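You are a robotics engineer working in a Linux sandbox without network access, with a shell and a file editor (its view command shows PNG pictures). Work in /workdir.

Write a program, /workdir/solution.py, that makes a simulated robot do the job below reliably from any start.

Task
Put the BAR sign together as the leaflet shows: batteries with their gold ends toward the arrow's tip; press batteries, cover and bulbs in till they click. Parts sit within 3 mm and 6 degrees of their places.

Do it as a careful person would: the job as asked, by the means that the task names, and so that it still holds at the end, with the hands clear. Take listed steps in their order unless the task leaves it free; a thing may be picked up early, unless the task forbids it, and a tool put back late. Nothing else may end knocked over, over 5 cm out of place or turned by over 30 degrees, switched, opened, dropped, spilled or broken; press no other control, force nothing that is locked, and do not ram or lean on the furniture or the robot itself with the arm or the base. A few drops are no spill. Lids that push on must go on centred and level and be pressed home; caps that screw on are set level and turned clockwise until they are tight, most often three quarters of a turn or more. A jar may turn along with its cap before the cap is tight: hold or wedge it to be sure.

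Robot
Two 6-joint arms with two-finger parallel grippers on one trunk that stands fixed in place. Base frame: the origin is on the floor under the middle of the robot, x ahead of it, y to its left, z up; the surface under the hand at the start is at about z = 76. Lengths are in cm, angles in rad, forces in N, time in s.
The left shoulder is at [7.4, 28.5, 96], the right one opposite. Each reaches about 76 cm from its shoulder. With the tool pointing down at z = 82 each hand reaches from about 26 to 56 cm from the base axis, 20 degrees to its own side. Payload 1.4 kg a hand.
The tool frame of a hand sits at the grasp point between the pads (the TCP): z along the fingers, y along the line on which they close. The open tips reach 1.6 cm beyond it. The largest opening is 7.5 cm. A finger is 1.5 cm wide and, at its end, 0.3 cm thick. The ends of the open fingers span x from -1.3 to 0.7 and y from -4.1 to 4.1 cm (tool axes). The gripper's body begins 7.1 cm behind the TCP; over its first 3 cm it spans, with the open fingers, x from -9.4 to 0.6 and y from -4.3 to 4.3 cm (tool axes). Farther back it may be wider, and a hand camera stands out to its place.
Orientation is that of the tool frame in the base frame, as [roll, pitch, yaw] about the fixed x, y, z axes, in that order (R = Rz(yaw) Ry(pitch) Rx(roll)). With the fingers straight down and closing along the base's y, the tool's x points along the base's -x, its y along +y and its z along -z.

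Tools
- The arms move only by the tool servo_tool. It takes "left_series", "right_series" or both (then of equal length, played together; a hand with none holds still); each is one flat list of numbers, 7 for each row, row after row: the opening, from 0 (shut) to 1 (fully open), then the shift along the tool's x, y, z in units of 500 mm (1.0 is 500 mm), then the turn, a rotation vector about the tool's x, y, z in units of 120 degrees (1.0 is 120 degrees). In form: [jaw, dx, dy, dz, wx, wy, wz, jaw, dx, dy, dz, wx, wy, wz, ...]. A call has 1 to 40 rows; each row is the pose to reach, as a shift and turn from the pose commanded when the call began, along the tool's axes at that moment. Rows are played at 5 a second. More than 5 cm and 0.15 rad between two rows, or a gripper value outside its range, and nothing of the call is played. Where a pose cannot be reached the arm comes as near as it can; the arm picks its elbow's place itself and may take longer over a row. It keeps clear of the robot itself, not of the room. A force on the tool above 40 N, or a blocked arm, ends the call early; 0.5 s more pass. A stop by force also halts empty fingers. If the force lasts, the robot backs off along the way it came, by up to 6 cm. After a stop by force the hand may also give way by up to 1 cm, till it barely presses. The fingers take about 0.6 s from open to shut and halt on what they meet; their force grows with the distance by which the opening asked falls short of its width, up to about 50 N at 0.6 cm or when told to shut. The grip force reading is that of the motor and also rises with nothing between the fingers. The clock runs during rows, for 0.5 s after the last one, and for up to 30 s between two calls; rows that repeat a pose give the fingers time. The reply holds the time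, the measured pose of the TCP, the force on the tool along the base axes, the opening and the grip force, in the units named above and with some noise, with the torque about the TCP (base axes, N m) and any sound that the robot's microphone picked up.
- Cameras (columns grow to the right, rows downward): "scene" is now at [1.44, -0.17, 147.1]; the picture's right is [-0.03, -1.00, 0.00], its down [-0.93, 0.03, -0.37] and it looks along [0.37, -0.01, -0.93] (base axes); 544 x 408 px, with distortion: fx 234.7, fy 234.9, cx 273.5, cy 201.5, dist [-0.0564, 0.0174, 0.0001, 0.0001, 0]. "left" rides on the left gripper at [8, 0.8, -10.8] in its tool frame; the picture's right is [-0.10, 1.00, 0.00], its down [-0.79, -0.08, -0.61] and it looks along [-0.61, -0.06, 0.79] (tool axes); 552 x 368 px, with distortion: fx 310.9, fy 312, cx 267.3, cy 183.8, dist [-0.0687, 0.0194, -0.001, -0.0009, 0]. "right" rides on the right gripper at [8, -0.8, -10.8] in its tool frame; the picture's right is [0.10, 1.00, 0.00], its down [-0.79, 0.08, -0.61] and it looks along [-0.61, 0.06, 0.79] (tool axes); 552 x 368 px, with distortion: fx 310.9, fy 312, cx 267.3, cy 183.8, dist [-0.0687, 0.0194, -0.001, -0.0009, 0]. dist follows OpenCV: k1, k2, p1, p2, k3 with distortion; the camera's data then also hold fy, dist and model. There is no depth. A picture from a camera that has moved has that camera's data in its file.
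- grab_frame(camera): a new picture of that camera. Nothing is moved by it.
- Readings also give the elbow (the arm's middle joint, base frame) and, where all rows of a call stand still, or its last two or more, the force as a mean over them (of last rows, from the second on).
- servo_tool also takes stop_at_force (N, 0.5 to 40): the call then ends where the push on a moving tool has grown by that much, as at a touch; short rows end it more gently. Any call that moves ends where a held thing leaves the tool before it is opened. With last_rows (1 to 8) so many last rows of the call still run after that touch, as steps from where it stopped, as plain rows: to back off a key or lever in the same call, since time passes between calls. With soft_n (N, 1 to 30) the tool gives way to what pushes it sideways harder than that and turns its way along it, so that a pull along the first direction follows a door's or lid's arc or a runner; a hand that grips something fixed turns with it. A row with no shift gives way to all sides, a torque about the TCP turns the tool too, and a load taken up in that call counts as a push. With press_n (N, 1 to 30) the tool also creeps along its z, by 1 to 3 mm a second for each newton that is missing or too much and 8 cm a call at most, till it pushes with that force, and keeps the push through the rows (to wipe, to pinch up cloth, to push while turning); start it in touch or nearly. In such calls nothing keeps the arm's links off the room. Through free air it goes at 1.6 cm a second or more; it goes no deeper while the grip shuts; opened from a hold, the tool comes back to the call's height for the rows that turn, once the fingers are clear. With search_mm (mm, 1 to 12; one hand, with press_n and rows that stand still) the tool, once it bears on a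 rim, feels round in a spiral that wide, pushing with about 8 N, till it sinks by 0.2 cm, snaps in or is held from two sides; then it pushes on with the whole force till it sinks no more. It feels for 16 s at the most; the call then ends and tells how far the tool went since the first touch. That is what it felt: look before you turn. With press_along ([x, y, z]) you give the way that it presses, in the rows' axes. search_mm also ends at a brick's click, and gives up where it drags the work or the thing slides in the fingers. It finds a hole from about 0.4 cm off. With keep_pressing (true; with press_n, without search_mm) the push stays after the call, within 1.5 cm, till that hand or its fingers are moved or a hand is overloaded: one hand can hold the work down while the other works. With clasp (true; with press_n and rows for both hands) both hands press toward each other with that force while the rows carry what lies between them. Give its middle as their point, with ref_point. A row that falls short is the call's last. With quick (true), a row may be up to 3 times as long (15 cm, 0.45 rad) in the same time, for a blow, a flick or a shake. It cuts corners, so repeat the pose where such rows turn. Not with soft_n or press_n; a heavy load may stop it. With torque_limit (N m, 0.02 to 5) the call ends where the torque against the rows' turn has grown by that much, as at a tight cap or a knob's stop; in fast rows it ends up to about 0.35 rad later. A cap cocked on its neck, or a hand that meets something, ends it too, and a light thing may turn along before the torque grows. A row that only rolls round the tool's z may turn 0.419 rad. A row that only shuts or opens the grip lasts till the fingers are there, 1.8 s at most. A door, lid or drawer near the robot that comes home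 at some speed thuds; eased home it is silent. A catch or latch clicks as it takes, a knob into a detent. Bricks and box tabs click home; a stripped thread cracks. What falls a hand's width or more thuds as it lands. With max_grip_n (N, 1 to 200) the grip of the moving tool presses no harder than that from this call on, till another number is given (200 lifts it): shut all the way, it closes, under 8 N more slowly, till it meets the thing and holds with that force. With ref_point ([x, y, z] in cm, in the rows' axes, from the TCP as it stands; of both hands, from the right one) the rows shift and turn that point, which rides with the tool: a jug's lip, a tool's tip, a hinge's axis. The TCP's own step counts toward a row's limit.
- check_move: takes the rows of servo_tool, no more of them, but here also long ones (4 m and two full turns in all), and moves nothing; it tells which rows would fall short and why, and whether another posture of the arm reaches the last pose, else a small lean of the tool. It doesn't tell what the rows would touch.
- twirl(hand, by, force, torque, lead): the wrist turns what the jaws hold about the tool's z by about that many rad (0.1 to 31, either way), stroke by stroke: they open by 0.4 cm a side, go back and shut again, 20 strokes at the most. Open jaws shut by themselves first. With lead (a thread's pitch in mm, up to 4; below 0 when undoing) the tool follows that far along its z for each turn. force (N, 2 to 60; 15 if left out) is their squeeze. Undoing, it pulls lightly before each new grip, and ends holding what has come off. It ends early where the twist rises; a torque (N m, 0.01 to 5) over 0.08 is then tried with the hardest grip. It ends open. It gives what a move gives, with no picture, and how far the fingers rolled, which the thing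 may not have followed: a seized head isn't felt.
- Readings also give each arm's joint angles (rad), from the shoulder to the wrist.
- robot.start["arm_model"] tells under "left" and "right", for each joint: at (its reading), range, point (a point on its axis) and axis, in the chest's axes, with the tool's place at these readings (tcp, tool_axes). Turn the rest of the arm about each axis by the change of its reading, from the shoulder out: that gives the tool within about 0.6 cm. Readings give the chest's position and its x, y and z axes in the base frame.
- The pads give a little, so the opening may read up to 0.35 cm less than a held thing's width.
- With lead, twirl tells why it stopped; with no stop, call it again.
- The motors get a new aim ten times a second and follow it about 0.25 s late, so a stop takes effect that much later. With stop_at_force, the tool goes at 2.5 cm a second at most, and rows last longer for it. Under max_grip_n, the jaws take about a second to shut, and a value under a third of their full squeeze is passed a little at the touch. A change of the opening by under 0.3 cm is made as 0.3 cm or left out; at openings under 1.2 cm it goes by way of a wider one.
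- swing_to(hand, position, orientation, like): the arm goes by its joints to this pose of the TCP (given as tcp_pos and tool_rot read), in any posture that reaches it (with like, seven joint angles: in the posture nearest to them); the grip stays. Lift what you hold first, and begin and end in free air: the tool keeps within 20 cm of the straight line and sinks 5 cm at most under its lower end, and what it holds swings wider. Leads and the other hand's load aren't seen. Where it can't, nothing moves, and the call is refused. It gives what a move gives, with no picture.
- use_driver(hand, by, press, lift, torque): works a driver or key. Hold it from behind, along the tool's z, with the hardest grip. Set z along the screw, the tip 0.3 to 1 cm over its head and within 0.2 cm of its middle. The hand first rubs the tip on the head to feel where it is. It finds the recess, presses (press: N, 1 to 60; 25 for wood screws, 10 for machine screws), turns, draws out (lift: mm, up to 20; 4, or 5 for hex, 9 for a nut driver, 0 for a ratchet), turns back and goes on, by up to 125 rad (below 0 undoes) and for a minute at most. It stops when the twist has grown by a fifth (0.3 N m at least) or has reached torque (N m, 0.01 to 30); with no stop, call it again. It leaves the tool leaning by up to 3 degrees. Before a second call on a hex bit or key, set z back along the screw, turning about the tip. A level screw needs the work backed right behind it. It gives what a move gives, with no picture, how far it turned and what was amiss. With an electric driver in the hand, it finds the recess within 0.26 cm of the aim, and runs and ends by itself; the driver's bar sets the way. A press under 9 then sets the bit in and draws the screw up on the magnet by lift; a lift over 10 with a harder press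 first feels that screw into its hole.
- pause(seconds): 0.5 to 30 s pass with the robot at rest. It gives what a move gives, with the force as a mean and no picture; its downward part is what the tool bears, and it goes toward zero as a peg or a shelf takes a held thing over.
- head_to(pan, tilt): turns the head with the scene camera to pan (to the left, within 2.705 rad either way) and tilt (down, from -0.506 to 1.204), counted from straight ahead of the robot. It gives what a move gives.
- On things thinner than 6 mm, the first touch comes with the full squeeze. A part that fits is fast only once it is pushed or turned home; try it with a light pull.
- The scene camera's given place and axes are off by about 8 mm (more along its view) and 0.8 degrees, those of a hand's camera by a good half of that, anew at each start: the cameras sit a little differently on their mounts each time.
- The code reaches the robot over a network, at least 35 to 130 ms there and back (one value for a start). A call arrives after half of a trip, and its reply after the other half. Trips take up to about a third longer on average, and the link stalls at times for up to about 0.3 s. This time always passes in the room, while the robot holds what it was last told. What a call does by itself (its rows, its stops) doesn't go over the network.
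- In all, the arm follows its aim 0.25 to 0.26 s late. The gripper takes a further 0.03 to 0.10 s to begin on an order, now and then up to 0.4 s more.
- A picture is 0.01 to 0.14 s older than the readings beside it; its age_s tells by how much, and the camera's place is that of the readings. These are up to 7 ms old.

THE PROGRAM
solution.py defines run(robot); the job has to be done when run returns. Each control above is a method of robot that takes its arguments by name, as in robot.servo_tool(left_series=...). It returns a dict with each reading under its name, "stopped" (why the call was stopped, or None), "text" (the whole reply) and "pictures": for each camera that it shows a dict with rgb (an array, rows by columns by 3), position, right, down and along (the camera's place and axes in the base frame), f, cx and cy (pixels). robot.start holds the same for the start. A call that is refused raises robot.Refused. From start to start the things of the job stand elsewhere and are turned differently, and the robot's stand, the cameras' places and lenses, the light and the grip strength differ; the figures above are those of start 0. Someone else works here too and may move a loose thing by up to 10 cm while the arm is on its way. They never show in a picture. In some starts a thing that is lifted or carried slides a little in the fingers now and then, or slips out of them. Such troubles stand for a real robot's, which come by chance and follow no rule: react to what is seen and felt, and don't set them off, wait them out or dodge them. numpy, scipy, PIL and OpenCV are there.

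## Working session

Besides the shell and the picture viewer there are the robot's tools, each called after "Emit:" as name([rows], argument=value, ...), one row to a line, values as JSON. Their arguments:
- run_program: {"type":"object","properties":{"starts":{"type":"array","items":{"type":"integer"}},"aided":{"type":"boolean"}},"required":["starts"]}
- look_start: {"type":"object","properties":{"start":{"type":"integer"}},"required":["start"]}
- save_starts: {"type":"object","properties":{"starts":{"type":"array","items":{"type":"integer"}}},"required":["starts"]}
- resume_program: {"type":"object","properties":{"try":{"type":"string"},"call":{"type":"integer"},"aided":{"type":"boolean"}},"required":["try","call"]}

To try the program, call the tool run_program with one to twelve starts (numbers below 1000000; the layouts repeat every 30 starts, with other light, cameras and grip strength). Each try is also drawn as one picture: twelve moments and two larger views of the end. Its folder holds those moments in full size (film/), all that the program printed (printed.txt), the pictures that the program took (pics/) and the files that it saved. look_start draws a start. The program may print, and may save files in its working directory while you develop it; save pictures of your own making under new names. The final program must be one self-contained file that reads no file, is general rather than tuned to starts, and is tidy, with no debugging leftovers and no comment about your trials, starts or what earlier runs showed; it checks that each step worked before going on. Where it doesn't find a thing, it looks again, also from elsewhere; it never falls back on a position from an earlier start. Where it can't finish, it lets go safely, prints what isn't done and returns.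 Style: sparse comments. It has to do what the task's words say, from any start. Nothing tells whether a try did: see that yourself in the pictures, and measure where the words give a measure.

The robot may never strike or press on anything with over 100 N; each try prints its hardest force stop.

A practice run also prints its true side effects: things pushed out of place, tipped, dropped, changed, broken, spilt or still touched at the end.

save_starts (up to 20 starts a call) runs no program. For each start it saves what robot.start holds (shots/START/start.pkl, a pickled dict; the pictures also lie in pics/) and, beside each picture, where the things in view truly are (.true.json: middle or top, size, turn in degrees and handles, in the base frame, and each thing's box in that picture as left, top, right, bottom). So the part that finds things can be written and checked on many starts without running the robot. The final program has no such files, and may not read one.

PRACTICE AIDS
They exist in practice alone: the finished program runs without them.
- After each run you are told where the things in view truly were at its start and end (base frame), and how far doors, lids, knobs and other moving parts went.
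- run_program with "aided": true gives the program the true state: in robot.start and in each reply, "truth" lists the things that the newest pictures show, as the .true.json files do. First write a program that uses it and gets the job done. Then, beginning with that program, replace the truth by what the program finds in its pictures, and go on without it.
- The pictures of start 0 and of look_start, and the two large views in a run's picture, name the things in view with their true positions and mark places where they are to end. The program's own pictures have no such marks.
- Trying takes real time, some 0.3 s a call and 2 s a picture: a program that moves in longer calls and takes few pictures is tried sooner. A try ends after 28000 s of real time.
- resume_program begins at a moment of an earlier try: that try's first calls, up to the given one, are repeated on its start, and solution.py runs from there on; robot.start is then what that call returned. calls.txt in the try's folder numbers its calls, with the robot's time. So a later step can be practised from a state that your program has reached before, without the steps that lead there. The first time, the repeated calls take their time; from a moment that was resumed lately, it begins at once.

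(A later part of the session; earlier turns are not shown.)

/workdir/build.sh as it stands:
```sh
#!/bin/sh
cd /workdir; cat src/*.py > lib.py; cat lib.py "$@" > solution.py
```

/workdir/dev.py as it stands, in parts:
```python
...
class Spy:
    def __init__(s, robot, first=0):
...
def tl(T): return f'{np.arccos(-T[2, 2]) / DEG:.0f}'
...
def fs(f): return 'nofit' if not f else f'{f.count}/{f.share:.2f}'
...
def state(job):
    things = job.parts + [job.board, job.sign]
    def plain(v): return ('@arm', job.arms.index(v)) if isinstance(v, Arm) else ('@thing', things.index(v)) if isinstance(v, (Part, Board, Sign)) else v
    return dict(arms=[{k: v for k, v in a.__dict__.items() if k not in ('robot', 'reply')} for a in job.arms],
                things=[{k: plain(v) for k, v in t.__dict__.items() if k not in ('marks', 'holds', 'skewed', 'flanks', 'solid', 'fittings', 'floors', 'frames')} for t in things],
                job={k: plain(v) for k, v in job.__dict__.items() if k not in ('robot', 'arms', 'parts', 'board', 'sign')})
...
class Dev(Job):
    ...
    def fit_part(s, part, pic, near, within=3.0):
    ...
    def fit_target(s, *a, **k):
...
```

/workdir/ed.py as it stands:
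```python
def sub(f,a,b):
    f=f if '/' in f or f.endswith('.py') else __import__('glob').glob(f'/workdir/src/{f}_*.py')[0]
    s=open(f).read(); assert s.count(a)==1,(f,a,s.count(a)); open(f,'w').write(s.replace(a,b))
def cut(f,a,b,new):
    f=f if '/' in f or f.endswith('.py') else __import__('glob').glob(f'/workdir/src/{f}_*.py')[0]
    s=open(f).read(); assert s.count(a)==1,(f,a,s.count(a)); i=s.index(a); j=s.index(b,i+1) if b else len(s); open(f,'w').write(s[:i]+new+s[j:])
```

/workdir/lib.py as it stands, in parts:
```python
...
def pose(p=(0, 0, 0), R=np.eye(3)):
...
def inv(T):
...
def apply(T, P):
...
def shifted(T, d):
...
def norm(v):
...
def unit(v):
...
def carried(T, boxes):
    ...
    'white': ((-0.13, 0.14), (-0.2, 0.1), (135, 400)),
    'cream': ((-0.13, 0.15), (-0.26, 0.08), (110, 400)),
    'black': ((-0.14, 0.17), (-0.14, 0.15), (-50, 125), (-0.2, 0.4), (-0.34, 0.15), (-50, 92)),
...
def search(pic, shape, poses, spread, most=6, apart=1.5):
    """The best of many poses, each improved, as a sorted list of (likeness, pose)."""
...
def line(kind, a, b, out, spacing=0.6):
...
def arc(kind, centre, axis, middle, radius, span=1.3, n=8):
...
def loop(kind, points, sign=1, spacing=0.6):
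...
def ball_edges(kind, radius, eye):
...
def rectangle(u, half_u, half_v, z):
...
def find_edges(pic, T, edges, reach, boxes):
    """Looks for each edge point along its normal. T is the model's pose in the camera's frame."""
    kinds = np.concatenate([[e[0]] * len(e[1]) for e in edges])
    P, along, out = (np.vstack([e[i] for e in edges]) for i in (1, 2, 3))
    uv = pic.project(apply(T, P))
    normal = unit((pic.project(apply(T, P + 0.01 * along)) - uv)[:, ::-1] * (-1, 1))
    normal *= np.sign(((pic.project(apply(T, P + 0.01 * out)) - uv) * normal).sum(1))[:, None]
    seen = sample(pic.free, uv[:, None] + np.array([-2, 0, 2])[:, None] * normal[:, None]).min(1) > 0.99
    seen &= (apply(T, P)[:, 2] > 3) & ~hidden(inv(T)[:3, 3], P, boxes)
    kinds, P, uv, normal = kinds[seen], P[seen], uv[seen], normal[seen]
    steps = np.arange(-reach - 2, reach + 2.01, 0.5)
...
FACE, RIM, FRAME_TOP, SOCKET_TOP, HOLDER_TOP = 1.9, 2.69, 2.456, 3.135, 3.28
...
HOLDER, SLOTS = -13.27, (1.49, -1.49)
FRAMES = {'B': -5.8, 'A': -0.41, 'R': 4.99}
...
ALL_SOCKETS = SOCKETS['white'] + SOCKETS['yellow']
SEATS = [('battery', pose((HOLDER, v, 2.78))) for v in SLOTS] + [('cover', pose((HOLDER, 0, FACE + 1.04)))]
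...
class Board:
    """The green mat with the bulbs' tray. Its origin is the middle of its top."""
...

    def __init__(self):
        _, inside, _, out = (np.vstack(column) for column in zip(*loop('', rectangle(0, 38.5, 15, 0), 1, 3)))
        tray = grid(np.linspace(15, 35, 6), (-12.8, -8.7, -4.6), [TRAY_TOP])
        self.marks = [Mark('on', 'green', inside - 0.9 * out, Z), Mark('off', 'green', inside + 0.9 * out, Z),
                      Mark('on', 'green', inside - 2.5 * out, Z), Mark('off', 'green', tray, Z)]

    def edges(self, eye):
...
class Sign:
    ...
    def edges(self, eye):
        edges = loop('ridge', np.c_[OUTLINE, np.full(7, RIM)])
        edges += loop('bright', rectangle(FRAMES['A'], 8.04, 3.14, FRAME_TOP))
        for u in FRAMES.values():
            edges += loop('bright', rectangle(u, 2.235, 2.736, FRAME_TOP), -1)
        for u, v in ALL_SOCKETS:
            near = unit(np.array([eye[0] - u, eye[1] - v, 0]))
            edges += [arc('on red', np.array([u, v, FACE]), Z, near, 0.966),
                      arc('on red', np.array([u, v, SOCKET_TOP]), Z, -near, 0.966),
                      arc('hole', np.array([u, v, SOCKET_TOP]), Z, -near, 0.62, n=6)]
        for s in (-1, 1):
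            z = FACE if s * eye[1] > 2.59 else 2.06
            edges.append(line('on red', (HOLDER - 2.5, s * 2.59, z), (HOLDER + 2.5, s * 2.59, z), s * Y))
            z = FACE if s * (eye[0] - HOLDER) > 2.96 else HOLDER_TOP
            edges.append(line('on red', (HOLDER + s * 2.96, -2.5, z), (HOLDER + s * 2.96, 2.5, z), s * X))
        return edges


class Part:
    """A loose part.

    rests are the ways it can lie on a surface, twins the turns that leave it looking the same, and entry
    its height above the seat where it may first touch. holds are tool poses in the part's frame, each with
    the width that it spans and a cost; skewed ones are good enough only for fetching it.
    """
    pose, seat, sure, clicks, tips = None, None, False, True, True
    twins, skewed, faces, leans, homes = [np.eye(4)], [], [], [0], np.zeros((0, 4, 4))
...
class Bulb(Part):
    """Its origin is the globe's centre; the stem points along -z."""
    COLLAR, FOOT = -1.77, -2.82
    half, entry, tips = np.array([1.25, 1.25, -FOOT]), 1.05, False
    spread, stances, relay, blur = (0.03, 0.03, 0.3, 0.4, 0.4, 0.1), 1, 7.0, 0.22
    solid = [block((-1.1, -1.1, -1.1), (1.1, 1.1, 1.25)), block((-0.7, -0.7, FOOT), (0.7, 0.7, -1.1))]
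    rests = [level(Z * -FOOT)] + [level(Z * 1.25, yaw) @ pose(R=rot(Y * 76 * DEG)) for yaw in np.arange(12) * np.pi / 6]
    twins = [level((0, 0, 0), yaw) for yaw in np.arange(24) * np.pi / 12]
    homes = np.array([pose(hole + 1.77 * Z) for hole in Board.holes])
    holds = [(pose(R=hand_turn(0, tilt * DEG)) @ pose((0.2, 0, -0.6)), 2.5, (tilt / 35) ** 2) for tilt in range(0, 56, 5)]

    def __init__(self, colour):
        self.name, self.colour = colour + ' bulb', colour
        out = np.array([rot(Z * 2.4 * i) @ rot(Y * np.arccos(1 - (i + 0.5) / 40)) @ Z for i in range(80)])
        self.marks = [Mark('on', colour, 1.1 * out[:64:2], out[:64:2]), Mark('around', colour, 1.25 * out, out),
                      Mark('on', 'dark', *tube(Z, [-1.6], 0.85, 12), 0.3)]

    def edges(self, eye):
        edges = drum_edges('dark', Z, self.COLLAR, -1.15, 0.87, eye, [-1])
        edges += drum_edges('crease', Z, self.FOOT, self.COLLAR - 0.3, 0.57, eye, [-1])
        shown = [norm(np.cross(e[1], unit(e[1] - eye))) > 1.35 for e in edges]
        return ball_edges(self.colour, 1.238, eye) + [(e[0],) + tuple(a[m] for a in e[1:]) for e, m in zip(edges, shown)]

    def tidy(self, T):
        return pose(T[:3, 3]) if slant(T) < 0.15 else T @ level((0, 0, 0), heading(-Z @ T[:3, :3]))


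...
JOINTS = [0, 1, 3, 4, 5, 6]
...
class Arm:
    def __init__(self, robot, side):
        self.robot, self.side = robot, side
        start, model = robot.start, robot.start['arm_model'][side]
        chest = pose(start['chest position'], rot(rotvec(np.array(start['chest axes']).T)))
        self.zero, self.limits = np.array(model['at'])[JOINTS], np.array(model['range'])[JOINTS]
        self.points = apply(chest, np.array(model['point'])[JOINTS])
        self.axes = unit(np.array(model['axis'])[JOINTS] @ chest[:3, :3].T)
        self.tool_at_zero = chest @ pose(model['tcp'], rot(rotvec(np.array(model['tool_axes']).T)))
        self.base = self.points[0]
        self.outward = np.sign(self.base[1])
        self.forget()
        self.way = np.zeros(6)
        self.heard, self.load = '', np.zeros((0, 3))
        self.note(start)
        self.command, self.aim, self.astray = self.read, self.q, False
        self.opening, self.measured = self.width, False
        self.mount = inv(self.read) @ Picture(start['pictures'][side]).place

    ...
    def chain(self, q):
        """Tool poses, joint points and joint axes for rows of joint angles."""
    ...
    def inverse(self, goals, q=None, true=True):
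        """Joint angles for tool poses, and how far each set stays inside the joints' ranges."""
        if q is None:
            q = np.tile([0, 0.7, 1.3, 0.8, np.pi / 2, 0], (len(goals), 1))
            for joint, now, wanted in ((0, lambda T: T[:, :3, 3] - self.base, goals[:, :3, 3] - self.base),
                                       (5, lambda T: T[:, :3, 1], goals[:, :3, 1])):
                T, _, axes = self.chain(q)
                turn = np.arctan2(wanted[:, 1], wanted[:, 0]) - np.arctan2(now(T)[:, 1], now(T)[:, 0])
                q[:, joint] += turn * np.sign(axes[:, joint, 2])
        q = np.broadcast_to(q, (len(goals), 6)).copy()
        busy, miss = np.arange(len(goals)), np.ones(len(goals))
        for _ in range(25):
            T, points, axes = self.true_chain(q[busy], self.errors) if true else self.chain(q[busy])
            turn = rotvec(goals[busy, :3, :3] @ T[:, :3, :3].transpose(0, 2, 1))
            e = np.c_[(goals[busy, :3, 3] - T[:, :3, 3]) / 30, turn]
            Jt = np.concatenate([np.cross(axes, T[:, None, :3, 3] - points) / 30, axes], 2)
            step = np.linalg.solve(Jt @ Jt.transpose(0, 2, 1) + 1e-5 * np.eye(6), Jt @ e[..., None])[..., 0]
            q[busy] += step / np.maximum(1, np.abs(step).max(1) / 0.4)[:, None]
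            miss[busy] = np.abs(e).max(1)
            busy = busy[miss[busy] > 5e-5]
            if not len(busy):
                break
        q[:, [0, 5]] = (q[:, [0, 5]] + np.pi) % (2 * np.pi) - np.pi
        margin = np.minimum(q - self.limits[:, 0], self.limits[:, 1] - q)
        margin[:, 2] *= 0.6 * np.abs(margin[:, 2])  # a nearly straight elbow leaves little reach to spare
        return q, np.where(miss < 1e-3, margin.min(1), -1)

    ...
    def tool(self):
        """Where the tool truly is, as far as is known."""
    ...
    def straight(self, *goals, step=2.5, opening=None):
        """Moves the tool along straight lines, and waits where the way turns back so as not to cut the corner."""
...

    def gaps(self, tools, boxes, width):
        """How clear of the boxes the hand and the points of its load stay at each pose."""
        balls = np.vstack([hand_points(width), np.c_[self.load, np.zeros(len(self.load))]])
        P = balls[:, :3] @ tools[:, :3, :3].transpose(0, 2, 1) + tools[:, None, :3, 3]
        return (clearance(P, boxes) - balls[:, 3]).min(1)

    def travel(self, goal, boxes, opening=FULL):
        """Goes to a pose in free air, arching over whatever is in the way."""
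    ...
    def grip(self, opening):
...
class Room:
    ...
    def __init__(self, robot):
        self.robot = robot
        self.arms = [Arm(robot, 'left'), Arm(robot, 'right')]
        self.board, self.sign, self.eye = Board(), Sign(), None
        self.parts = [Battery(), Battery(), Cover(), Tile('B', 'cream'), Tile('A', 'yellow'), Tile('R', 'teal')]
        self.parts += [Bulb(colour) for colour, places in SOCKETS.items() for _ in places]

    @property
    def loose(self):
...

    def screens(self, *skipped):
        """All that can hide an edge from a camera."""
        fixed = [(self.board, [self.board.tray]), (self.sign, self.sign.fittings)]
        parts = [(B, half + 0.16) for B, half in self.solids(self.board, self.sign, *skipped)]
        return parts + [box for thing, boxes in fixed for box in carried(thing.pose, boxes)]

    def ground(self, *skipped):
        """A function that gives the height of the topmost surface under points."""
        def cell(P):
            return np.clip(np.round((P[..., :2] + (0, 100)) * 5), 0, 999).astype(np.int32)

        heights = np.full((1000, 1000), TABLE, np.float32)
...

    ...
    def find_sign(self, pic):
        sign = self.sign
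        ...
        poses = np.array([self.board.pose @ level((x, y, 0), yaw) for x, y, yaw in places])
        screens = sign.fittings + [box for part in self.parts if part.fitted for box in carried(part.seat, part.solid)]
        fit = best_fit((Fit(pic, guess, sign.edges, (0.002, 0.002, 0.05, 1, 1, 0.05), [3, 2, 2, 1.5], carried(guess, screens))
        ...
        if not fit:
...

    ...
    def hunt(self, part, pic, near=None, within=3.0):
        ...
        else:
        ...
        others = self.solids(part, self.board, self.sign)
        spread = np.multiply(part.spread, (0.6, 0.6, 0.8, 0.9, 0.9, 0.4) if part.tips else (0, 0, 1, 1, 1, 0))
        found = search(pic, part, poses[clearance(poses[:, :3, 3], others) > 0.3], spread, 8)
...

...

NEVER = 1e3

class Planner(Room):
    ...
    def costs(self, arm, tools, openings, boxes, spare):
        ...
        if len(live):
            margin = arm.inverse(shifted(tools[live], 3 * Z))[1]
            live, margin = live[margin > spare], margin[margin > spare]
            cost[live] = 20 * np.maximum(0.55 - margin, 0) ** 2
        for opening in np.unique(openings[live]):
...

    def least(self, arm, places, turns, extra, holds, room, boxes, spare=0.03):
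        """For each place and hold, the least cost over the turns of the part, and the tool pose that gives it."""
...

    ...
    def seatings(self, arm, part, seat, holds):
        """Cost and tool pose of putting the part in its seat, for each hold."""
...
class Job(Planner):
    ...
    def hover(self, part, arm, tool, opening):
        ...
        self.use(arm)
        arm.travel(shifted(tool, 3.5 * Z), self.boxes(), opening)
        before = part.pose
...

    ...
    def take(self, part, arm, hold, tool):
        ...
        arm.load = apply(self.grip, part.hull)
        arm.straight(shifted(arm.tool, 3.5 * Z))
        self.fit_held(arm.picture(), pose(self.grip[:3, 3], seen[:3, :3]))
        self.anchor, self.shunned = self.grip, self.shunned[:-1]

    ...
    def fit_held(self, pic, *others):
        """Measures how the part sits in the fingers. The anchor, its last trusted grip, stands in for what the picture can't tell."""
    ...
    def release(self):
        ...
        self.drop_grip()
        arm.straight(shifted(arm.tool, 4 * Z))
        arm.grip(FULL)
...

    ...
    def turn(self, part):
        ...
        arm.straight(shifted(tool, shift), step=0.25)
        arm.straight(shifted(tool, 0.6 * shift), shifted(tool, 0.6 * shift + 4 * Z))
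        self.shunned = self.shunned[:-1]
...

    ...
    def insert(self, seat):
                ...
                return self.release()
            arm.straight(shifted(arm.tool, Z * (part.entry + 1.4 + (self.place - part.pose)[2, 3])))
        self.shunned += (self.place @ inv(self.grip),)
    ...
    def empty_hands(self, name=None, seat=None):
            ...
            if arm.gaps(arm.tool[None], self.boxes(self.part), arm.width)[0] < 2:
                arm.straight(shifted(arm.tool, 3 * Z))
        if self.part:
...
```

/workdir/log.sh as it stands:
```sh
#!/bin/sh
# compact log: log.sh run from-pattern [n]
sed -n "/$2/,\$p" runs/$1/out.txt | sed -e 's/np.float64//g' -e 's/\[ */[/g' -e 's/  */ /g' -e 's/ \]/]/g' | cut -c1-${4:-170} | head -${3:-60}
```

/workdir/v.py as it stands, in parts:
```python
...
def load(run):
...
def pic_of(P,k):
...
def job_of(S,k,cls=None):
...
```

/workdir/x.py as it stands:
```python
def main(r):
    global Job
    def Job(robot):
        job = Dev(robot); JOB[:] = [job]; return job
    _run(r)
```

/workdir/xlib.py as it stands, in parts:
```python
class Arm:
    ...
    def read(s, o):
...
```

View /workdir/v/a.png

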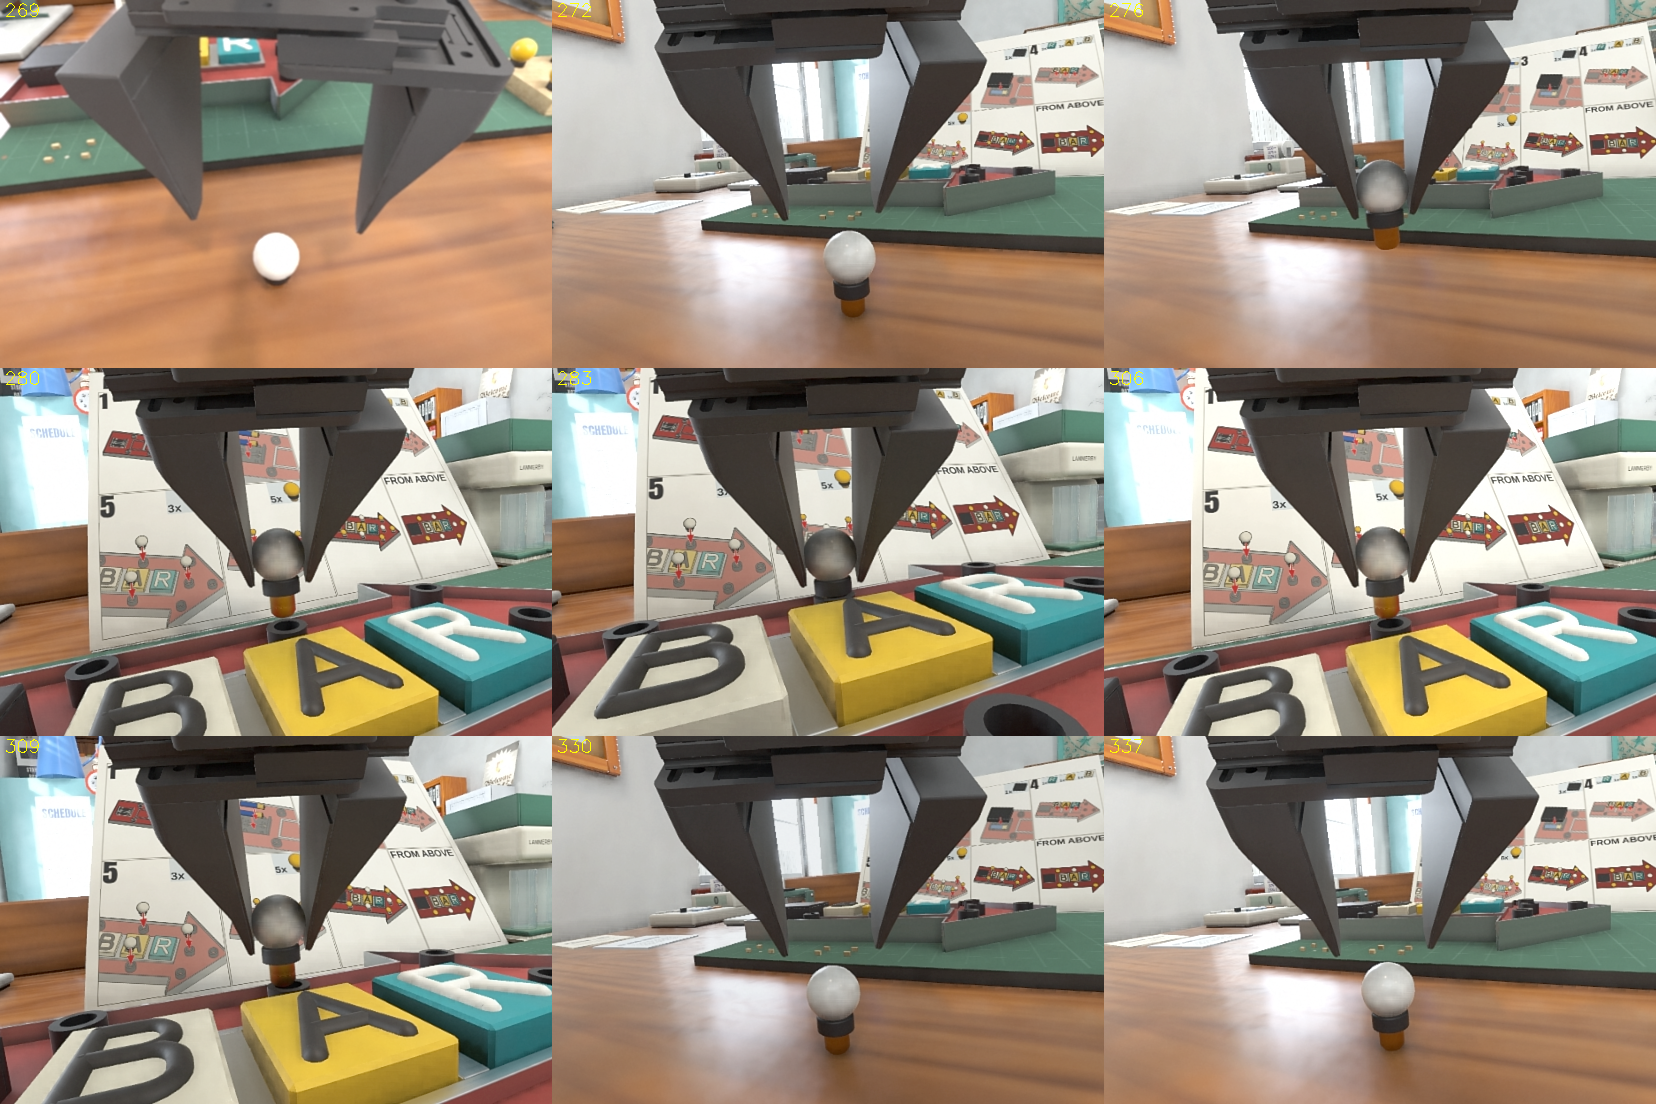

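```bash
cd /workdir && ./log.sh 023_start5 '^117 ADVANCE' 9 190; cat > t21.py <<'E'
from v import *
P,S=load('023_start5')
j=job_of(S,278); a=j.arms[0]; p=j.part
seat=SEATS[6][1]
g=j.grip
(c,),(t,)=j.seatings(a,p,seat,[(inv(g),j.width)])
print(c,tl(t),t[:3,3])
for h in (0,1,2,3,4,5): 
    q,m=a.inverse(shifted(t,h*Z)[None]); print(h,q,m)
E
python3 t21.py; python3 v.py 023_start5 265 278 300 303 324 326 && echo ok
```

```text
117 ADVANCE tile B [-5.8 0.] t 214 real 322
120 spot tile A 104/1.00 [62.32 -29.67 78.36] y156 t0 T[62.3, -27.9, 78.2] y156 t0
120 plan tile B 32.3 right tilt 49 span 7.0 direct False
Trying again: a pose is out of reach.
120 REVIEW
122 board [60.59 -12.41 77.2] y-90 t0 sign [60.8 8.37 77.2] y-89 t0
122 ADVANCE tile B [-5.8 0.] t 230 real 340
124 spot tile B 139/1.00 [71.24 -34.56 78.64] y-177 t1 T[71.3, -33.0, 78.2] y-177 t0
126 spot tile A 104/1.00 [62.33 -29.63 78.41] y156 t0 T[62.3, -27.9, 78.2] y156 t0
6.480455075929896 40 [65.29  8.55 82.46]
0 [[0.32 1.17 0.74 0.56 1.6  0.04]] [0.3]
1 [[0.32 1.16 0.72 0.6  1.6  0.04]] [0.28]
2 [[0.32 1.16 0.68 0.63 1.6  0.04]] [0.25]
3 [[0.32 1.16 0.64 0.67 1.6  0.04]] [0.22]
4 [[0.32 1.16 0.6  0.72 1.6  0.04]] [0.19]
5 [[0.32 1.18 0.53 0.77 1.6  0.04]] [0.15]
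ok
```

```bash
cd /workdir && cat > t21.py <<'E'
from v import *
P,S=load('023_start5')
j=job_of(S,278); a=j.arms[0]; p=j.part
seat=SEATS[6][1]
j.fit_held(pic_of(P,278), j.grip)
g=j.grip
(c,),(t,)=j.seatings(a,p,seat,[(inv(g),j.width)])
print(c,tl(t),t[:3,3])
for h in (0,3,3.5,4,4.05,5): 
    q,m=a.inverse(shifted(t,h*Z)[None]); print(h,q,m)
E
python3 t21.py
```

```text
8.169889714914241 38 [65.32  8.53 82.48]
0 [[0.32 1.24 0.58 0.69 1.59 0.05]] [0.18]
3 [[0.32 1.28 0.38 0.85 1.59 0.05]] [0.07]
3.5 [[0.32 1.32 0.29 0.9  1.59 0.05]] [-1.]
4 [[0.32 1.4  0.1  1.01 1.59 0.05]] [-1.]
4.05 [[0.32 1.32 0.27 0.92 1.59 0.05]] [-1.]
5 [[0.32 1.34 0.2  0.98 1.59 0.05]] [-1.]
```

View /workdir/v/a.png

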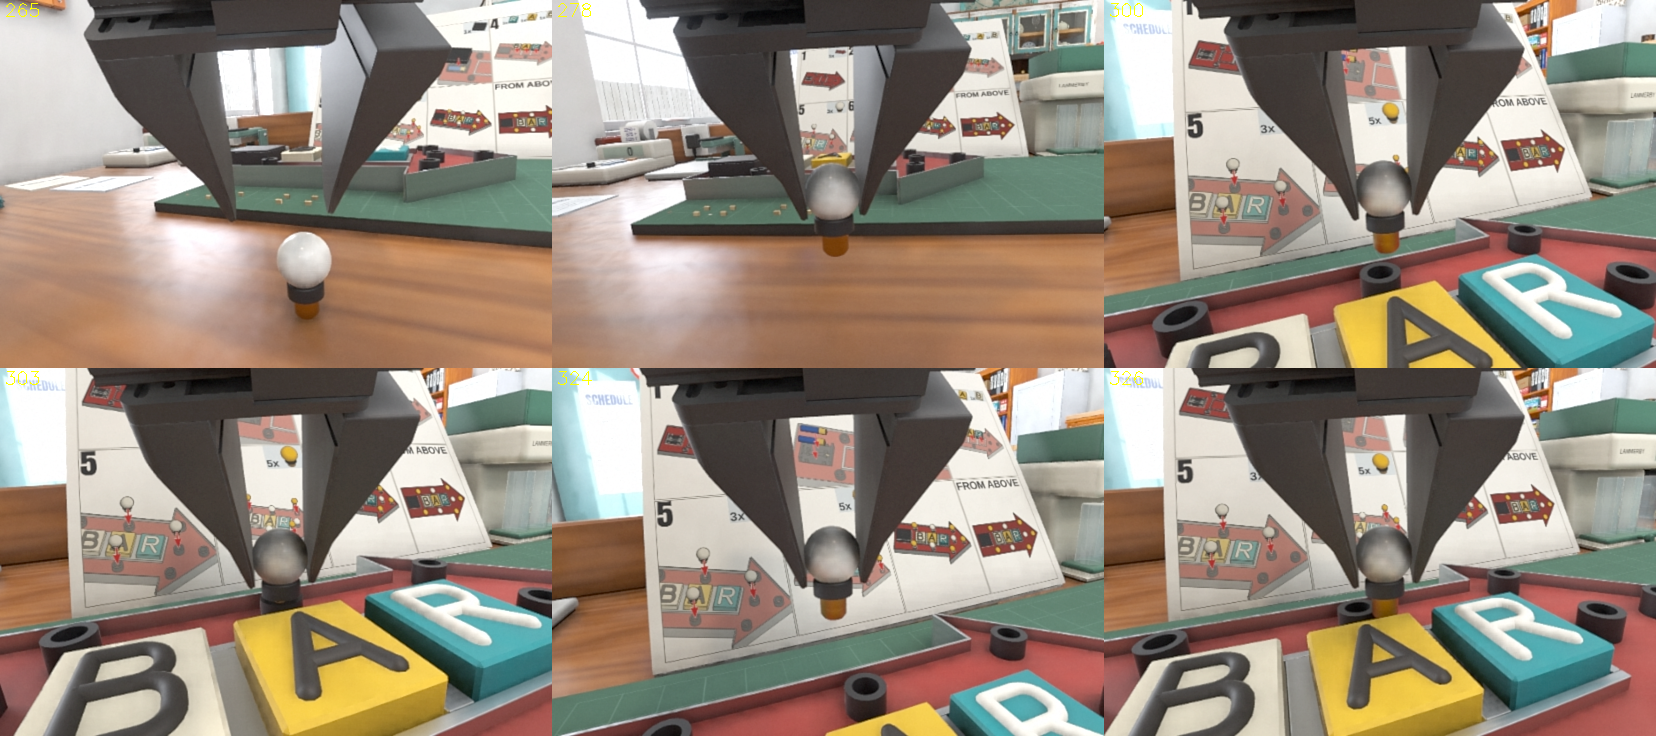

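```bash
cd /workdir && cat > t22.py <<'E'
from v import *
P,S=load('023_start5')
L={n:(name,kw,o) for n,name,kw,o in pickle.load(open('runs/023_start5/log.pkl','rb'))}
for k in (298,300,303,324,326,329):
    if k not in S: continue
    j=job_of(S,k); a=j.arms[0]; o=L[k-1][2]
    print(k,'read',a.read[:3,3],'cmd',a.command[:3,3],'tool',a.tool[:3,3],'\n   q',np.round(a.q,3).tolist(),'joints',np.array(o['left_joint angles'])[JOINTS].tolist(),'aim',np.round(a.aim,3).tolist(), a.way)
print(a.errors.round(3).tolist())
for e in np.arange(0,1.01,.1):
    q=np.array([[0,1.2,e,.7,1.57,0]]); T,p,ax=a.chain(q); print(round(e,1),round(norm(p[0,3]-p[0,1]),2),end=' | ')
print(a.points, a.axes)
E
python3 t22.py
```

```text
298 read [65.36 10.83 85.92] cmd [65.53 10.72 85.58] tool [64.94  8.8  86.33] 
   q [0.314, 1.181, 0.557, 0.764, 1.591, 0.043] joints [0.314, 1.18, 0.56, 0.763, 1.59, 0.042] aim [0.314, 1.189, 0.558, 0.751, 1.583, 0.037] [-1.  1.  1. -1. -1. -1.]
300 read [65.27 10.   84.3 ] cmd [65.27  9.73 84.06] tool [64.98  8.32 84.65] 
   q [0.324, 1.184, 0.617, 0.698, 1.579, 0.047] joints [0.325, 1.182, 0.625, 0.691, 1.581, 0.047] aim [0.327, 1.174, 0.652, 0.665, 1.577, 0.048] [ 1. -1.  1. -1. -1.  1.]
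303 read [65.55 10.63 81.96] cmd [63.65 11.46 79.03] tool [65.16  8.59 82.35] 
   q [0.31, 1.221, 0.633, 0.657, 1.566, 0.039] joints [0.311, 1.218, 0.641, 0.651, 1.567, 0.04] aim [0.307, 1.24, 0.675, 0.69, 1.568, 0.039] [-1.  1.  1. -1. -1. -1.]
324 read [66.04 10.73 86.4 ] cmd [65.86 10.67 86.25] tool [65.51  8.74 86.71] 
   q [0.31, 1.317, 0.27, 0.911, 1.584, 0.047] joints [0.311, 1.309, 0.284, 0.904, 1.583, 0.047] aim [0.311, 1.235, 0.441, 0.818, 1.577, 0.044] [-1. -1.  1. -1. -1. -1.]
326 read [64.31  9.42 82.98] cmd [64.36  9.41 83.24] tool [64.08  7.7  83.38] 
   q [0.336, 1.157, 0.715, 0.645, 1.576, 0.066] joints [0.337, 1.155, 0.719, 0.644, 1.576, 0.066] aim [0.335, 1.159, 0.701, 0.656, 1.574, 0.072] [ 1.  1.  1. -1. -1.  1.]
329 read [63.96  9.93 82.06] cmd [62.51 10.76 79.22] tool [63.65  7.84 82.48] 
   q [0.324, 1.111, 0.848, 0.547, 1.558, 0.082] joints [0.325, 1.112, 0.846, 0.548, 1.559, 0.084] aim [0.321, 1.154, 0.843, 0.598, 1.566, 0.082] [-1.  1.  1. -1. -1.  1.]
[-0.013, -0.0, -0.019, -0.019, 0.014, 0.002, -0.01, 0.01, 0.008, -1.507, -2.606, 0.049, 0.001]
0.0 51.25 | 0.1 51.5 | 0.2 51.61 | 0.3 51.6 | 0.4 51.46 | 0.5 51.19 | 0.6 50.79 | 0.7 50.27 | 0.8 49.62 | 0.9 48.84 | 1.0 47.95 | [[  6.    30.    91.9 ]
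 [  7.33  28.51  95.99]
 [ 14.95  20.   119.79]
 [ 31.61   1.4  123.4 ]
 [ 34.27  -1.57 116.02]
 [ 31.66   1.37 112.47]] [[ 0.    0.   -1.  ]
 [ 0.74  0.67  0.  ]
 [ 0.74  0.67  0.  ]
 [ 0.74  0.67  0.  ]
 [ 0.67 -0.74  0.  ]
 [-0.01  0.    1.  ]]
```

```bash
cd /workdir && cat > t22.py <<'E'
from v import *
L={n:(name,kw,o) for n,name,kw,o in pickle.load(open('runs/023_start5/log.pkl','rb'))}
for k in range(322,330):
    name,kw,o=L[k]; print(k,name,len(kw.get('left_series',[]))//7,o.get('t'),o.get('left_tcp_pos'),o.get('left_tool_rot'),o.get('left_joint angles'),o.get('left_contact_force'),o['stopped'])
print(L[323][2]['text'][:600]); print(L[324][2].keys())
P,S=load('023_start5')
for k in (298,300,324,326):
    o=P[k][4]; print(k,o['pictures']['left']['position'],o['pictures']['left'].get('age_s'),[ (t['name'],t['centre'],t['yaw']) for t in o['truth'] if 'sign' in t['name'] or 'white' in t['name'] or 'yellow l' in t['name']])
E
python3 t22.py
```

```text
322 grab_frame 0 None None None None None None
323 servo_tool 18 605.8 [66.04, 10.73, 86.4] [-3.119, 0.644, 2.89] [0.311, 1.309, 0.0, 0.284, 0.904, 1.583, 0.047] [-3.6, 1.6, 0.5] None
324 grab_frame 0 None None None None None None
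325 servo_tool 3 607.4 [64.31, 9.42, 82.98] [-3.099, 0.623, 2.887] [0.337, 1.155, 0.0, 0.719, 0.644, 1.576, 0.066] [10.7, -3.8, -0.3] None
326 grab_frame 0 None None None None None None
327 servo_tool 7 610.2 [64.42, 9.98, 82.75] [-3.072, 0.646, 2.925] [0.323, 1.114, 0.0, 0.82, 0.559, 1.566, 0.084] [-0.4, 0.0, 1.7] None
328 servo_tool 5 611.8 [63.96, 9.93, 82.06] [-3.068, 0.632, 2.92] [0.325, 1.112, 0.0, 0.846, 0.548, 1.559, 0.084] [-6.9, 3.1, 5.4] None
329 grab_frame 0 None None None None None None
t: 605.8
left_tcp_pos: [66.04, 10.73, 86.4]
left_tool_rot: [-3.119, 0.644, 2.89]
left_contact_force: [-3.6, 1.6, 0.5]
left_ft_torque: [0.01, -0.08, 0.04]
left_width: 2.34
left_gripper_force: 58.2
left_joint angles: [0.311, 1.309, 0.0, 0.284, 0.904, 1.583, 0.047]
left_elbow: [32.17, 21.6, 102.78]
right_tcp_pos: [19.94, -44.89, 99.07]
right_tool_rot: [3.098, -0.028, -3.141]
right_contact_force: [0.8, -0.2, 0.4]
right_ft_torque: [-0.02, 0.0, -0.01]
right_width: 7.49
right_gripper_force: 0.1
right_joint angles: [-0.693, -0.093, 0.0, 1.878, 1.405, 1.555, -0.693]
right_elbow: [5.72, -29.7, 122.32]
l
dict_keys(['stopped', 'text', 'taken'])
298 [53.27 15.14 89.81] 0.119 [('yellow letter tile', [61.0, 10.5, 80.0], -90.0), ('white globe bulb', [48.9, -38.5, 79.9], -90.0), ('white globe bulb', [65.9, 10.7, 85.1], -102.0), ('white globe bulb', [48.9, -44.5, 79.9], -90.0), ('arrow sign', [61.0, 9.9, 78.8], -90.0)]
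300 [53.21 14.47 88.11] 0.115 [('yellow letter tile', [61.0, 10.5, 80.0], -90.0), ('white globe bulb', [48.9, -38.5, 79.9], -90.0), ('white globe bulb', [65.7, 9.8, 83.6], -103.0), ('white globe bulb', [48.9, -44.5, 79.9], -90.0), ('arrow sign', [61.0, 9.9, 78.8], -90.0)]
324 [53.95 15.02 90.24] 0.113 [('yellow letter tile', [60.9, 10.6, 80.0], -90.0), ('white globe bulb', [48.9, -38.5, 79.9], -90.0), ('white globe bulb', [67.1, 11.1, 85.6], -100.0), ('white globe bulb', [48.9, -44.5, 79.9], -90.0), ('arrow sign', [61.0, 9.9, 78.8], -90.0)]
326 [52.31 13.93 87.02] 0.099 [('yellow letter tile', [60.9, 10.6, 80.0], -90.0), ('white globe bulb', [48.9, -38.5, 79.9], -90.0), ('white globe bulb', [64.5, 9.1, 82.3], -101.0), ('white globe bulb', [48.9, -44.5, 79.9], -90.0), ('arrow sign', [61.0, 9.9, 78.8], -90.0)]
```

```bash
cd /workdir && cat > t23.py <<'E'
import re,glob,sys,numpy as np
for d in sorted(sum((glob.glob(f'runs/{a}*/out.txt') for a in sys.argv[1:]),[])):
    out=[]
    for l in open(d):
        m=re.search(r'spot (\w+).*? \d+/(\S+) \[(.*?)\].* T\[(.*?)\]',l)
        if m and float(m[2])>.85:
            e=np.array(m[3].split(),float); t=np.array(m[4].split(','),float)
            dz={'tile':-.125,'white':.785,'yellow':.785}.get(m[1],0)
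            if t[2]<79 : out.append((round(t[0]/4)*4,round(t[1]/10)*10,*(e-t-[0,0,dz])))
    out=np.array(out); print(d.split('/')[1],end=': ')
    for k in sorted({tuple(o[:2]) for o in out}):
        o=out[(out[:,:2]==k).all(1)]; print(f'({k[0]:.0f},{k[1]:.0f}) {np.median(o[:,4]):+.2f}',end=' ')
    print()
E
python3 t23.py 019 020 022 023
```

```text
019_start0: (32,0) +0.15 (36,0) +0.04 (36,10) +0.13 (36,20) -0.11 (40,30) +0.12 (56,-40) +0.02 (56,-30) +0.07 (64,-40) -0.13 (64,-20) +0.09 
019_start12: (28,0) +0.22 (36,10) +0.20 (40,20) +0.23 (40,30) -0.10 (48,20) +0.06 (52,0) +0.22 (60,-20) -0.14 (64,-40) -0.09 (72,-40) -0.29 (72,-20) -0.27 
019_start2: (36,0) +0.17 (36,10) +0.14 (36,20) -0.14 (44,20) -0.15 (56,-40) +0.12 (56,-30) +0.06 (64,-20) -0.08 (68,-40) -0.20 
020_start0: 
020_start2: 
022_start1: (36,10) +0.26 (40,-20) +0.11 (44,20) +0.10 (64,-30) -0.01 (64,-20) -0.02 (72,-10) +0.06 (76,-30) -0.03 
022_start18: (40,-40) +0.11 (40,-30) -0.11 (40,-20) -0.00 (56,-40) +0.04 (60,-20) +0.06 (64,-40) +0.08 (68,-20) -0.08 (80,-30) +0.06 
022_start5: (60,-40) -0.03 (72,-50) +0.06 (72,-30) +0.28 
022_start7: (36,0) +0.23 (40,-30) -0.04 (40,0) +0.36 (40,10) +0.01 (52,-10) +0.13 (60,-40) +0.06 (68,-20) +0.04 (72,-40) +0.01 (72,-30) -0.03 
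022_start8: (64,-50) +0.16 (76,-40) -0.04 
023_start5: (36,0) +0.19 (36,10) +0.41 (40,-30) -0.11 (44,20) -0.05 (48,10) -0.12 (52,-10) +0.22 (60,-40) +0.05 (64,-30) +0.28 (72,-50) +0.34 (72,-30) +0.42 
023_start8: (36,0) +0.36 (36,10) +0.17 (40,20) -0.01 (44,10) -0.12 (60,-20) +0.00 (64,-50) +0.17 (72,-30) +0.06 (76,-40) +0.07 
```

```bash
cd /workdir && python3 - <<'E'
from ed import *
# elbow
sub('e','''        self.base = self.points[0]
''','''        self.base = self.points[0]
        upper, fore = unit(np.diff(self.points[1:4], axis=0))
        self.limits[2, 0] = self.zero[2] - np.arccos(upper @ fore)
''')
sub('e',"margin[:, 2] *= 0.6 * np.abs(margin[:, 2])","margin[:, 2] *= np.abs(margin[:, 2])")
sub('g','NEVER = 1e3','NEVER, HOVER = 1e3, 3.5 * Z')
sub('g','shifted(tools[live], 3 * Z)','shifted(tools[live], HOVER)')
sub('g',"cost[live] = 20 * np.maximum(0.55 - margin, 0) ** 2","cost[live] = 20 * np.maximum(0.55 - margin, 0) ** 2 + 6 * np.exp(-margin / 0.06)")
sub('g',"boxes, spare=0.03):","boxes, spare=0.015):")
sub('h',"arm.travel(shifted(tool, 3.5 * Z), self.boxes(), opening)","arm.travel(shifted(tool, HOVER), self.boxes(), opening)")
sub('h',"arm.straight(shifted(arm.tool, 3.5 * Z))\n        self.fit_held","arm.rise(3.5)\n        self.fit_held")
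sub('h',"arm.straight(shifted(arm.tool, 4 * Z))","arm.rise(4)")
sub('h',"arm.straight(shifted(arm.tool, 3 * Z))","arm.rise(3)")
sub('h',"arm.straight(shifted(tool, 0.6 * shift), shifted(tool, 0.6 * shift + 4 * Z))","arm.straight(shifted(tool, 0.6 * shift))\n        arm.rise(4)")
sub('h',"arm.straight(shifted(arm.tool, Z * (part.entry + 1.4 + (self.place - part.pose)[2, 3])))","arm.rise(part.entry + 1.4 + (self.place - part.pose)[2, 3])")
sub('e','''    def gaps(self, tools, boxes, width):''','''    def rise(self, height):
        """Goes straight up, or at full stretch as nearly so as it can."""
        inward = unit((self.base - self.tool[:3, 3]) * (1, 1, 0))
        goals = [shifted(self.tool, height * Z + back * inward) for back in (0, 0.15, 0.3, 0.6, 1, 2)]
        self.straight(goals[(self.inverse(np.array(goals))[1] > 0.01).argmax()])

    def gaps(self, tools, boxes, width):''')
# sign with slabs
sub('d','''    def __init__(self):
        self.fittings =''','''    def __init__(self, parts):
        self.parts = parts
        self.fittings =''')
cut('d',"        for u in FRAMES.values():\n            edges += loop(","class Part:",'''        slabs = {part.name: part for part in self.parts if part.fitted and isinstance(part, Slab)}
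        for letter, u in FRAMES.items():
            edges += [] if 'tile ' + letter in slabs else loop('bright', rectangle(u, 2.235, 2.736, FRAME_TOP), -1)
        for u, v in ALL_SOCKETS:
            near = unit(np.array([eye[0] - u, eye[1] - v, 0]))
            edges += [arc('on red', np.array([u, v, FACE]), Z, near, 0.966),
                      arc('on red', np.array([u, v, SOCKET_TOP]), Z, -near, 0.966),
                      arc('hole', np.array([u, v, SOCKET_TOP]), Z, -near, 0.62, n=6)]
        for s in () if 'cover' in slabs else (-1, 1):
            z = FACE if s * eye[1] > 2.59 else 2.06
            edges.append(line('on red', (HOLDER - 2.5, s * 2.59, z), (HOLDER + 2.5, s * 2.59, z), s * Y))
            z = FACE if s * (eye[0] - HOLDER) > 2.96 else HOLDER_TOP
            edges.append(line('on red', (HOLDER + s * 2.96, -2.5, z), (HOLDER + s * 2.96, 2.5, z), s * X))
        for part in slabs.values():
            for kind, P, along, out in part.edges(apply(inv(part.seat), eye)):
                P, turn = apply(part.seat, P), part.seat[:3, :3].T
                clear = P[:, 2] > FRAME_TOP + 0.15
                edges.append((kind, P[clear], along[clear] @ turn, out[clear] @ turn))
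        return edges


''')
sub('b',"kinds = np.concatenate([[e[0]] * len(e[1]) for e in edges])","kinds = np.array([e[0] for e in edges for _ in e[1]])")
sub('f','''        self.board, self.sign, self.eye = Board(), Sign(), None
''','')
sub('f','''for _ in places]
''','''for _ in places]
        self.board, self.sign, self.eye = Board(), Sign(self.parts), None
''')
cut('f','    def screens(self, *skipped):','    def ground(self','''    def screens(self, *skipped):
        """All that can hide an edge from a camera."""
        boxes = carried(self.board.pose, [self.board.tray]) + carried(self.sign.pose, self.sign.fittings)
        for part in self.parts:
            if part.fitted and isinstance(part, Slab):
                boxes.append((part.pose, part.half))
            elif part.pose is not None and part not in skipped:
                boxes += [(B, half + 0.16) for B, half in carried(part.pose, part.solid)]
        return boxes

''')
sub('f',"screens = sign.fittings + [box for part in self.parts if part.fitted for box in carried(part.seat, part.solid)]","screens = sign.fittings + [(part.seat, part.half) for part in self.parts if part.fitted]")
# bulbs
sub('b',"""    'cream': (""","""    'pale': ((-0.13, 0.17), (-0.22, 0.12), (50, 400)),
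    'cream': (""")
sub('d',"return ball_edges(self.colour, 1.238, eye) + [","globe = ball_edges('pale' if self.colour == 'white' else self.colour, 1.238, eye)\n        return globe + [")
sub('d',"(0.03, 0.03, 0.3, 0.4, 0.4, 0.1), 1, 7.0, 0.22","(0.03, 0.03, 0.3, 0.4, 0.4, 0.25), 1, 7.0, 0.22")
sub('f',"(0.6, 0.6, 0.8, 0.9, 0.9, 0.4) if part.tips else (0, 0, 1, 1, 1, 0))","(0.6, 0.6, 0.8, 0.9, 0.9, 0.4) if part.tips else (0, 0, 1, 1, 1, near is not None))")
s=open('dev.py').read().replace("'floors', 'frames')","'floors', 'frames', 'parts')"); open('dev.py','w').write(s)
E
./build.sh dev.py x.py
cat > t24.py <<'E'
from v import *
for run,calls in (('023_start8',(276,278,280,283,286,302,304,306,309,312,315,318)),('023_start5',(278,296,298,300,303,306,322,324,326,329))):
    P,S=load(run)
    for k in calls:
        p=pic_of(P,k); j=job_of(S,k); a=j.arm; g=j.grip
        try: f=j.fit_held(p)
        except Trouble as e: f=None
        s=j.fit_target(j.sign,a,p)
        T=[t for t in p.truth if t['name']=='white globe bulb' and t['centre'][1]>-5][0]; G=[t for t in p.truth if t['name']=='yellow letter tile']
        est=apply(inv(s.pose),j.part.pose[:3,3])-(0,5,4.905) if s and f else None
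        tru=np.array([-(T['centre'][1]-G[0]['centre'][1])-.41,T['centre'][0]-G[0]['centre'][0]-5,T['centre'][2]+.785-82.105]) if G else None
        print(k,fs(f),f and j.grip[:3,3],f and round(f.swell,2),'sign',fs(s),s and s.spread[3:],est,tru)
    for k in {'023_start8':(272,298,330,337),'023_start5':(265,272,292)}[run]:
        p=pic_of(P,k); j=job_of(S,k); b=[b for b in j.loose if b.pose[1,3]>-5][0]
        f=j.fit_part(b,p,b.pose,1.5); print(k,'hover',fs(f),f and f.pose[:3,3],b.pose[:3,3])
E
python3 t24.py
```

```text
276 40/0.78 [-0.33 -0.01  0.48] 0.06 sign nofit None None [  5.09 -31.1    0.28]
278 42/0.81 [-0.31  0.    0.49] -0.18 sign 97/0.80 [0.01 0.01 0.03] [ 0.   -0.    3.99] [-0.01 -0.1   3.88]
280 43/0.84 [-0.32 -0.    0.48] -0.15 sign 185/0.83 [0.01 0.01 0.01] [-0.08 -0.07  1.74] [-0.11 -0.1   1.68]
283 22/0.79 [-0.26 -0.01  0.45] -0.08 sign 124/0.76 [0.01 0.01 0.01] [-0.01 -0.03  0.15] [-0.01  0.1  -0.02]
286 41/0.79 [-0.29  0.02  0.44] -0.16 sign nofit None None [  4.59 -31.1   -1.72]
302 34/0.67 [-0.34 -0.02  0.51] 0.25 sign nofit None None [  4.59 -30.9    0.08]
304 43/0.86 [-0.16 -0.01  0.23] -0.12 sign 113/0.80 [0.01 0.01 0.02] [0.2  0.07 4.09] [0.19 0.1  3.98]
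306 42/0.86 [-0.12 -0.01  0.18] -0.2 sign 170/0.83 [0.01 0.01 0.01] [-0.14 -0.18  1.61] [-0.11 -0.1   1.48]
309 34/0.85 [-0.16 -0.01  0.22] -0.11 sign 72/0.74 [0.01 0.01 0.01] [-0.12  0.27  1.1 ] [-0.11  0.3   0.98]
312 42/0.84 [-0.17 -0.01  0.23] -0.1 sign 198/0.86 [0.01 0.01 0.01] [-0.05 -0.05  1.84] [-0.01 -0.1   1.78]
315 20/0.74 [-0.16 -0.01  0.22] -0.07 sign 117/0.84 [0.01 0.01 0.01] [0.03 0.01 0.19] [-0.01  0.   -0.02]
318 38/0.76 [-0.14  0.01  0.17] -0.05 sign nofit None None [  4.49 -31.2   -1.82]
272 hover 71/0.99 [33.58  4.33 79.3 ] [33.38  4.84 79.22]
298 hover 68/0.94 [33.7   4.97 79.26] [34.02  4.97 78.82]
330 hover 69/0.96 [33.77  4.89 79.26] [34.08  4.92 78.82]
337 hover 70/0.97 [33.81  4.9  79.27] [34.05  4.91 78.82]
278 42/0.81 [-0.15  0.02  0.61] 0.15 sign nofit None None [  4.79 -31.3    0.38]
296 41/0.79 [-0.33  0.03  0.67] 0.13 sign 173/0.69 [0.1  0.11 0.16] [  4.01 -31.32   0.55] [  4.19 -31.4    0.28]
298 48/0.94 [-0.33  0.01  0.67] -0.01 sign 233/0.91 [0.01 0.01 0.02] [-0.5  -0.02  3.83] [-0.61 -0.1   3.78]
300 46/0.88 [-0.33  0.02  0.66] -0.0 sign 165/0.86 [0.01 0.01 0.01] [ 0.38 -0.15  2.32] [ 0.29 -0.3   2.28]
303 29/0.85 [-0.32  0.01  0.64] -0.05 sign 162/0.84 [0.01 0.01 0.01] [0.09 0.08 0.09] [ 0.09 -0.1  -0.02]
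306 39/0.83 [-0.36  0.03  0.59] 0.2 sign nofit None None [  3.89 -31.4   -1.62]
322 39/0.75 [-0.3   0.02  0.48] 0.04 sign nofit None None [  4.29 -31.     0.08]
324 46/0.92 [-0.3   0.01  0.46] -0.07 sign 161/0.89 [0.01 0.01 0.02] [-0.9   1.18  4.34] [-0.91  1.2   4.28]
326 40/0.82 [-0.29  0.02  0.43] -0.2 sign 218/0.75 [0.01 0.01 0.01] [ 1.   -1.36  1.12] [ 1.09 -1.4   0.98]
329 21/0.72 [-0.25  0.02  0.37] -0.0 sign 110/0.79 [0.01 0.01 0.01] [ 0.57 -1.63  0.44] [ 0.59 -1.6   0.38]
265 hover 68/0.94 [34.47  2.87 79.17] [34.3   3.48 79.22]
272 hover 68/0.94 [34.5   2.94 79.18] [34.43  3.18 79.24]
292 hover 67/0.93 [34.58  3.34 79.18] [34.58  3.64 79.21]
```

```bash
cd /workdir && ./log.sh 019_start0 'ADVANCE white' 40 200 | grep -v "spot\|plan\|landed" | head -24; grep -c snap runs/023_start8/out.txt; grep snap runs/023_start8/out.txt | cut -c1-120
```

```text
238 ADVANCE white bulb [0. 5.] t 418 real 487
247 held 37/0.88 d[0.1 -0.01 -0.09] [-0.4 -0.7 0.] w2.38 at [-0.16 -0.01 0.61]
247 set down
249 held 30/0.68 d[-0.02 0. 0.05] [-0.2 0.2 -0.] w2.38 at [-0.18 -0. 0.66]
254 ADVANCE white bulb [0. 5.] t 451 real 518
261 held 37/0.73 d[0.08 -0.02 -0.27] [0.2 -1.7 -0.3] w2.35 at [-0.03 -0.02 0.41]
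263 obs [-0.22 0.11 3.79] [0.3 0.8 0.4] sign 119/0.80 held 45/0.88 d[-0.09 -0.01 0.16] [-0. 0.7 0.1] w2.35 T[60.9, 15.3, 85.1] y-59 t3
265 obs [-0.1 -0.09 1.3] [0.3 0.5 -0.3] sign 98/0.83 held 48/0.94 d[0.01 0. -0.02] [-0.2 0.1 0.2] w2.35 T[60.8, 15.2, 82.6] y-59 t3
267 obs [0.12 0.14 0.61] [0.1 1.2 0.2] sign 98/0.88 held 36/0.88 d[0. 0. -0.01] [0.2 1.5 -0.2] w2.35 T[61.0, 15.0, 81.9] y-59 t2
 269 servo l 6 [60.63 15.44 82.21] F [-0.7 0.8 14.5] w 2.35 snap
270 pressed True
274 ADVANCE white bulb [10.2 0.] t 488 real 563
285 held 46/0.90 d[0.06 0. -0.21] [0.3 -1.4 -0.4] w2.35 at [-0.11 0. 0.41]
287 obs [-0.06 0.11 3.86] [-1.8 0.4 0.4] sign 249/0.85 held 45/0.87 d[-0.08 0.01 0.15] [0.6 1.1 -0.9] w2.35 T[56.0, 4.8, 85.1] y1 t4
289 obs [-0.18 -0.1 1.05] [-0. 0.7 0.] sign 231/0.89 held 45/0.88 d[-0.01 -0.01 0.01] [-0.3 0.3 0.5] w2.35 T[55.8, 5.0, 82.3] y1 t3
291 obs [-0.02 0.14 0.61] [-0.6 1.1 0.4] sign 220/0.85 held 36/0.88 d[0.02 0.01 -0.02] [-0.1 1.7 -0.] w2.35 T[56.0, 4.8, 81.9] y1 t2
 293 servo r 7 [55.54 4.26 81.75] F [-3.5 -1.2 15.4] w 2.35 snap
294 pressed True
298 ADVANCE white bulb [0. -5.] t 530 real 614
306 held 37/0.86 d[-0.02 -0.02 0.17] [0.3 -1.5 0.] w2.38 at [-0.24 -0.02 0.82]
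306 set down
308 held 36/0.86 d[0.09 0.01 -0.18] [0.5 0.3 0.] w2.38 at [-0.15 -0. 0.63]
313 ADVANCE white bulb [0. -5.] t 557 real 640
320 held 43/0.90 d[-0. -0.02 -0.18] [-0.5 -0.9 0.2] w2.38 at [-0.22 -0.02 0.5]
3
    73 servo l 6  [61.94 23.42 80.11] F [-1.8  0.4 16.1] w 1.29  snap
    95 servo l 6  [58.95 23.3  80.27] F [ 1.8 -0.9 15.2] w 1.29  snap
    137 servo l 6  [59.48 23.11 80.99] F [-2.6  2.1 15.7] w 6.58  snap
```

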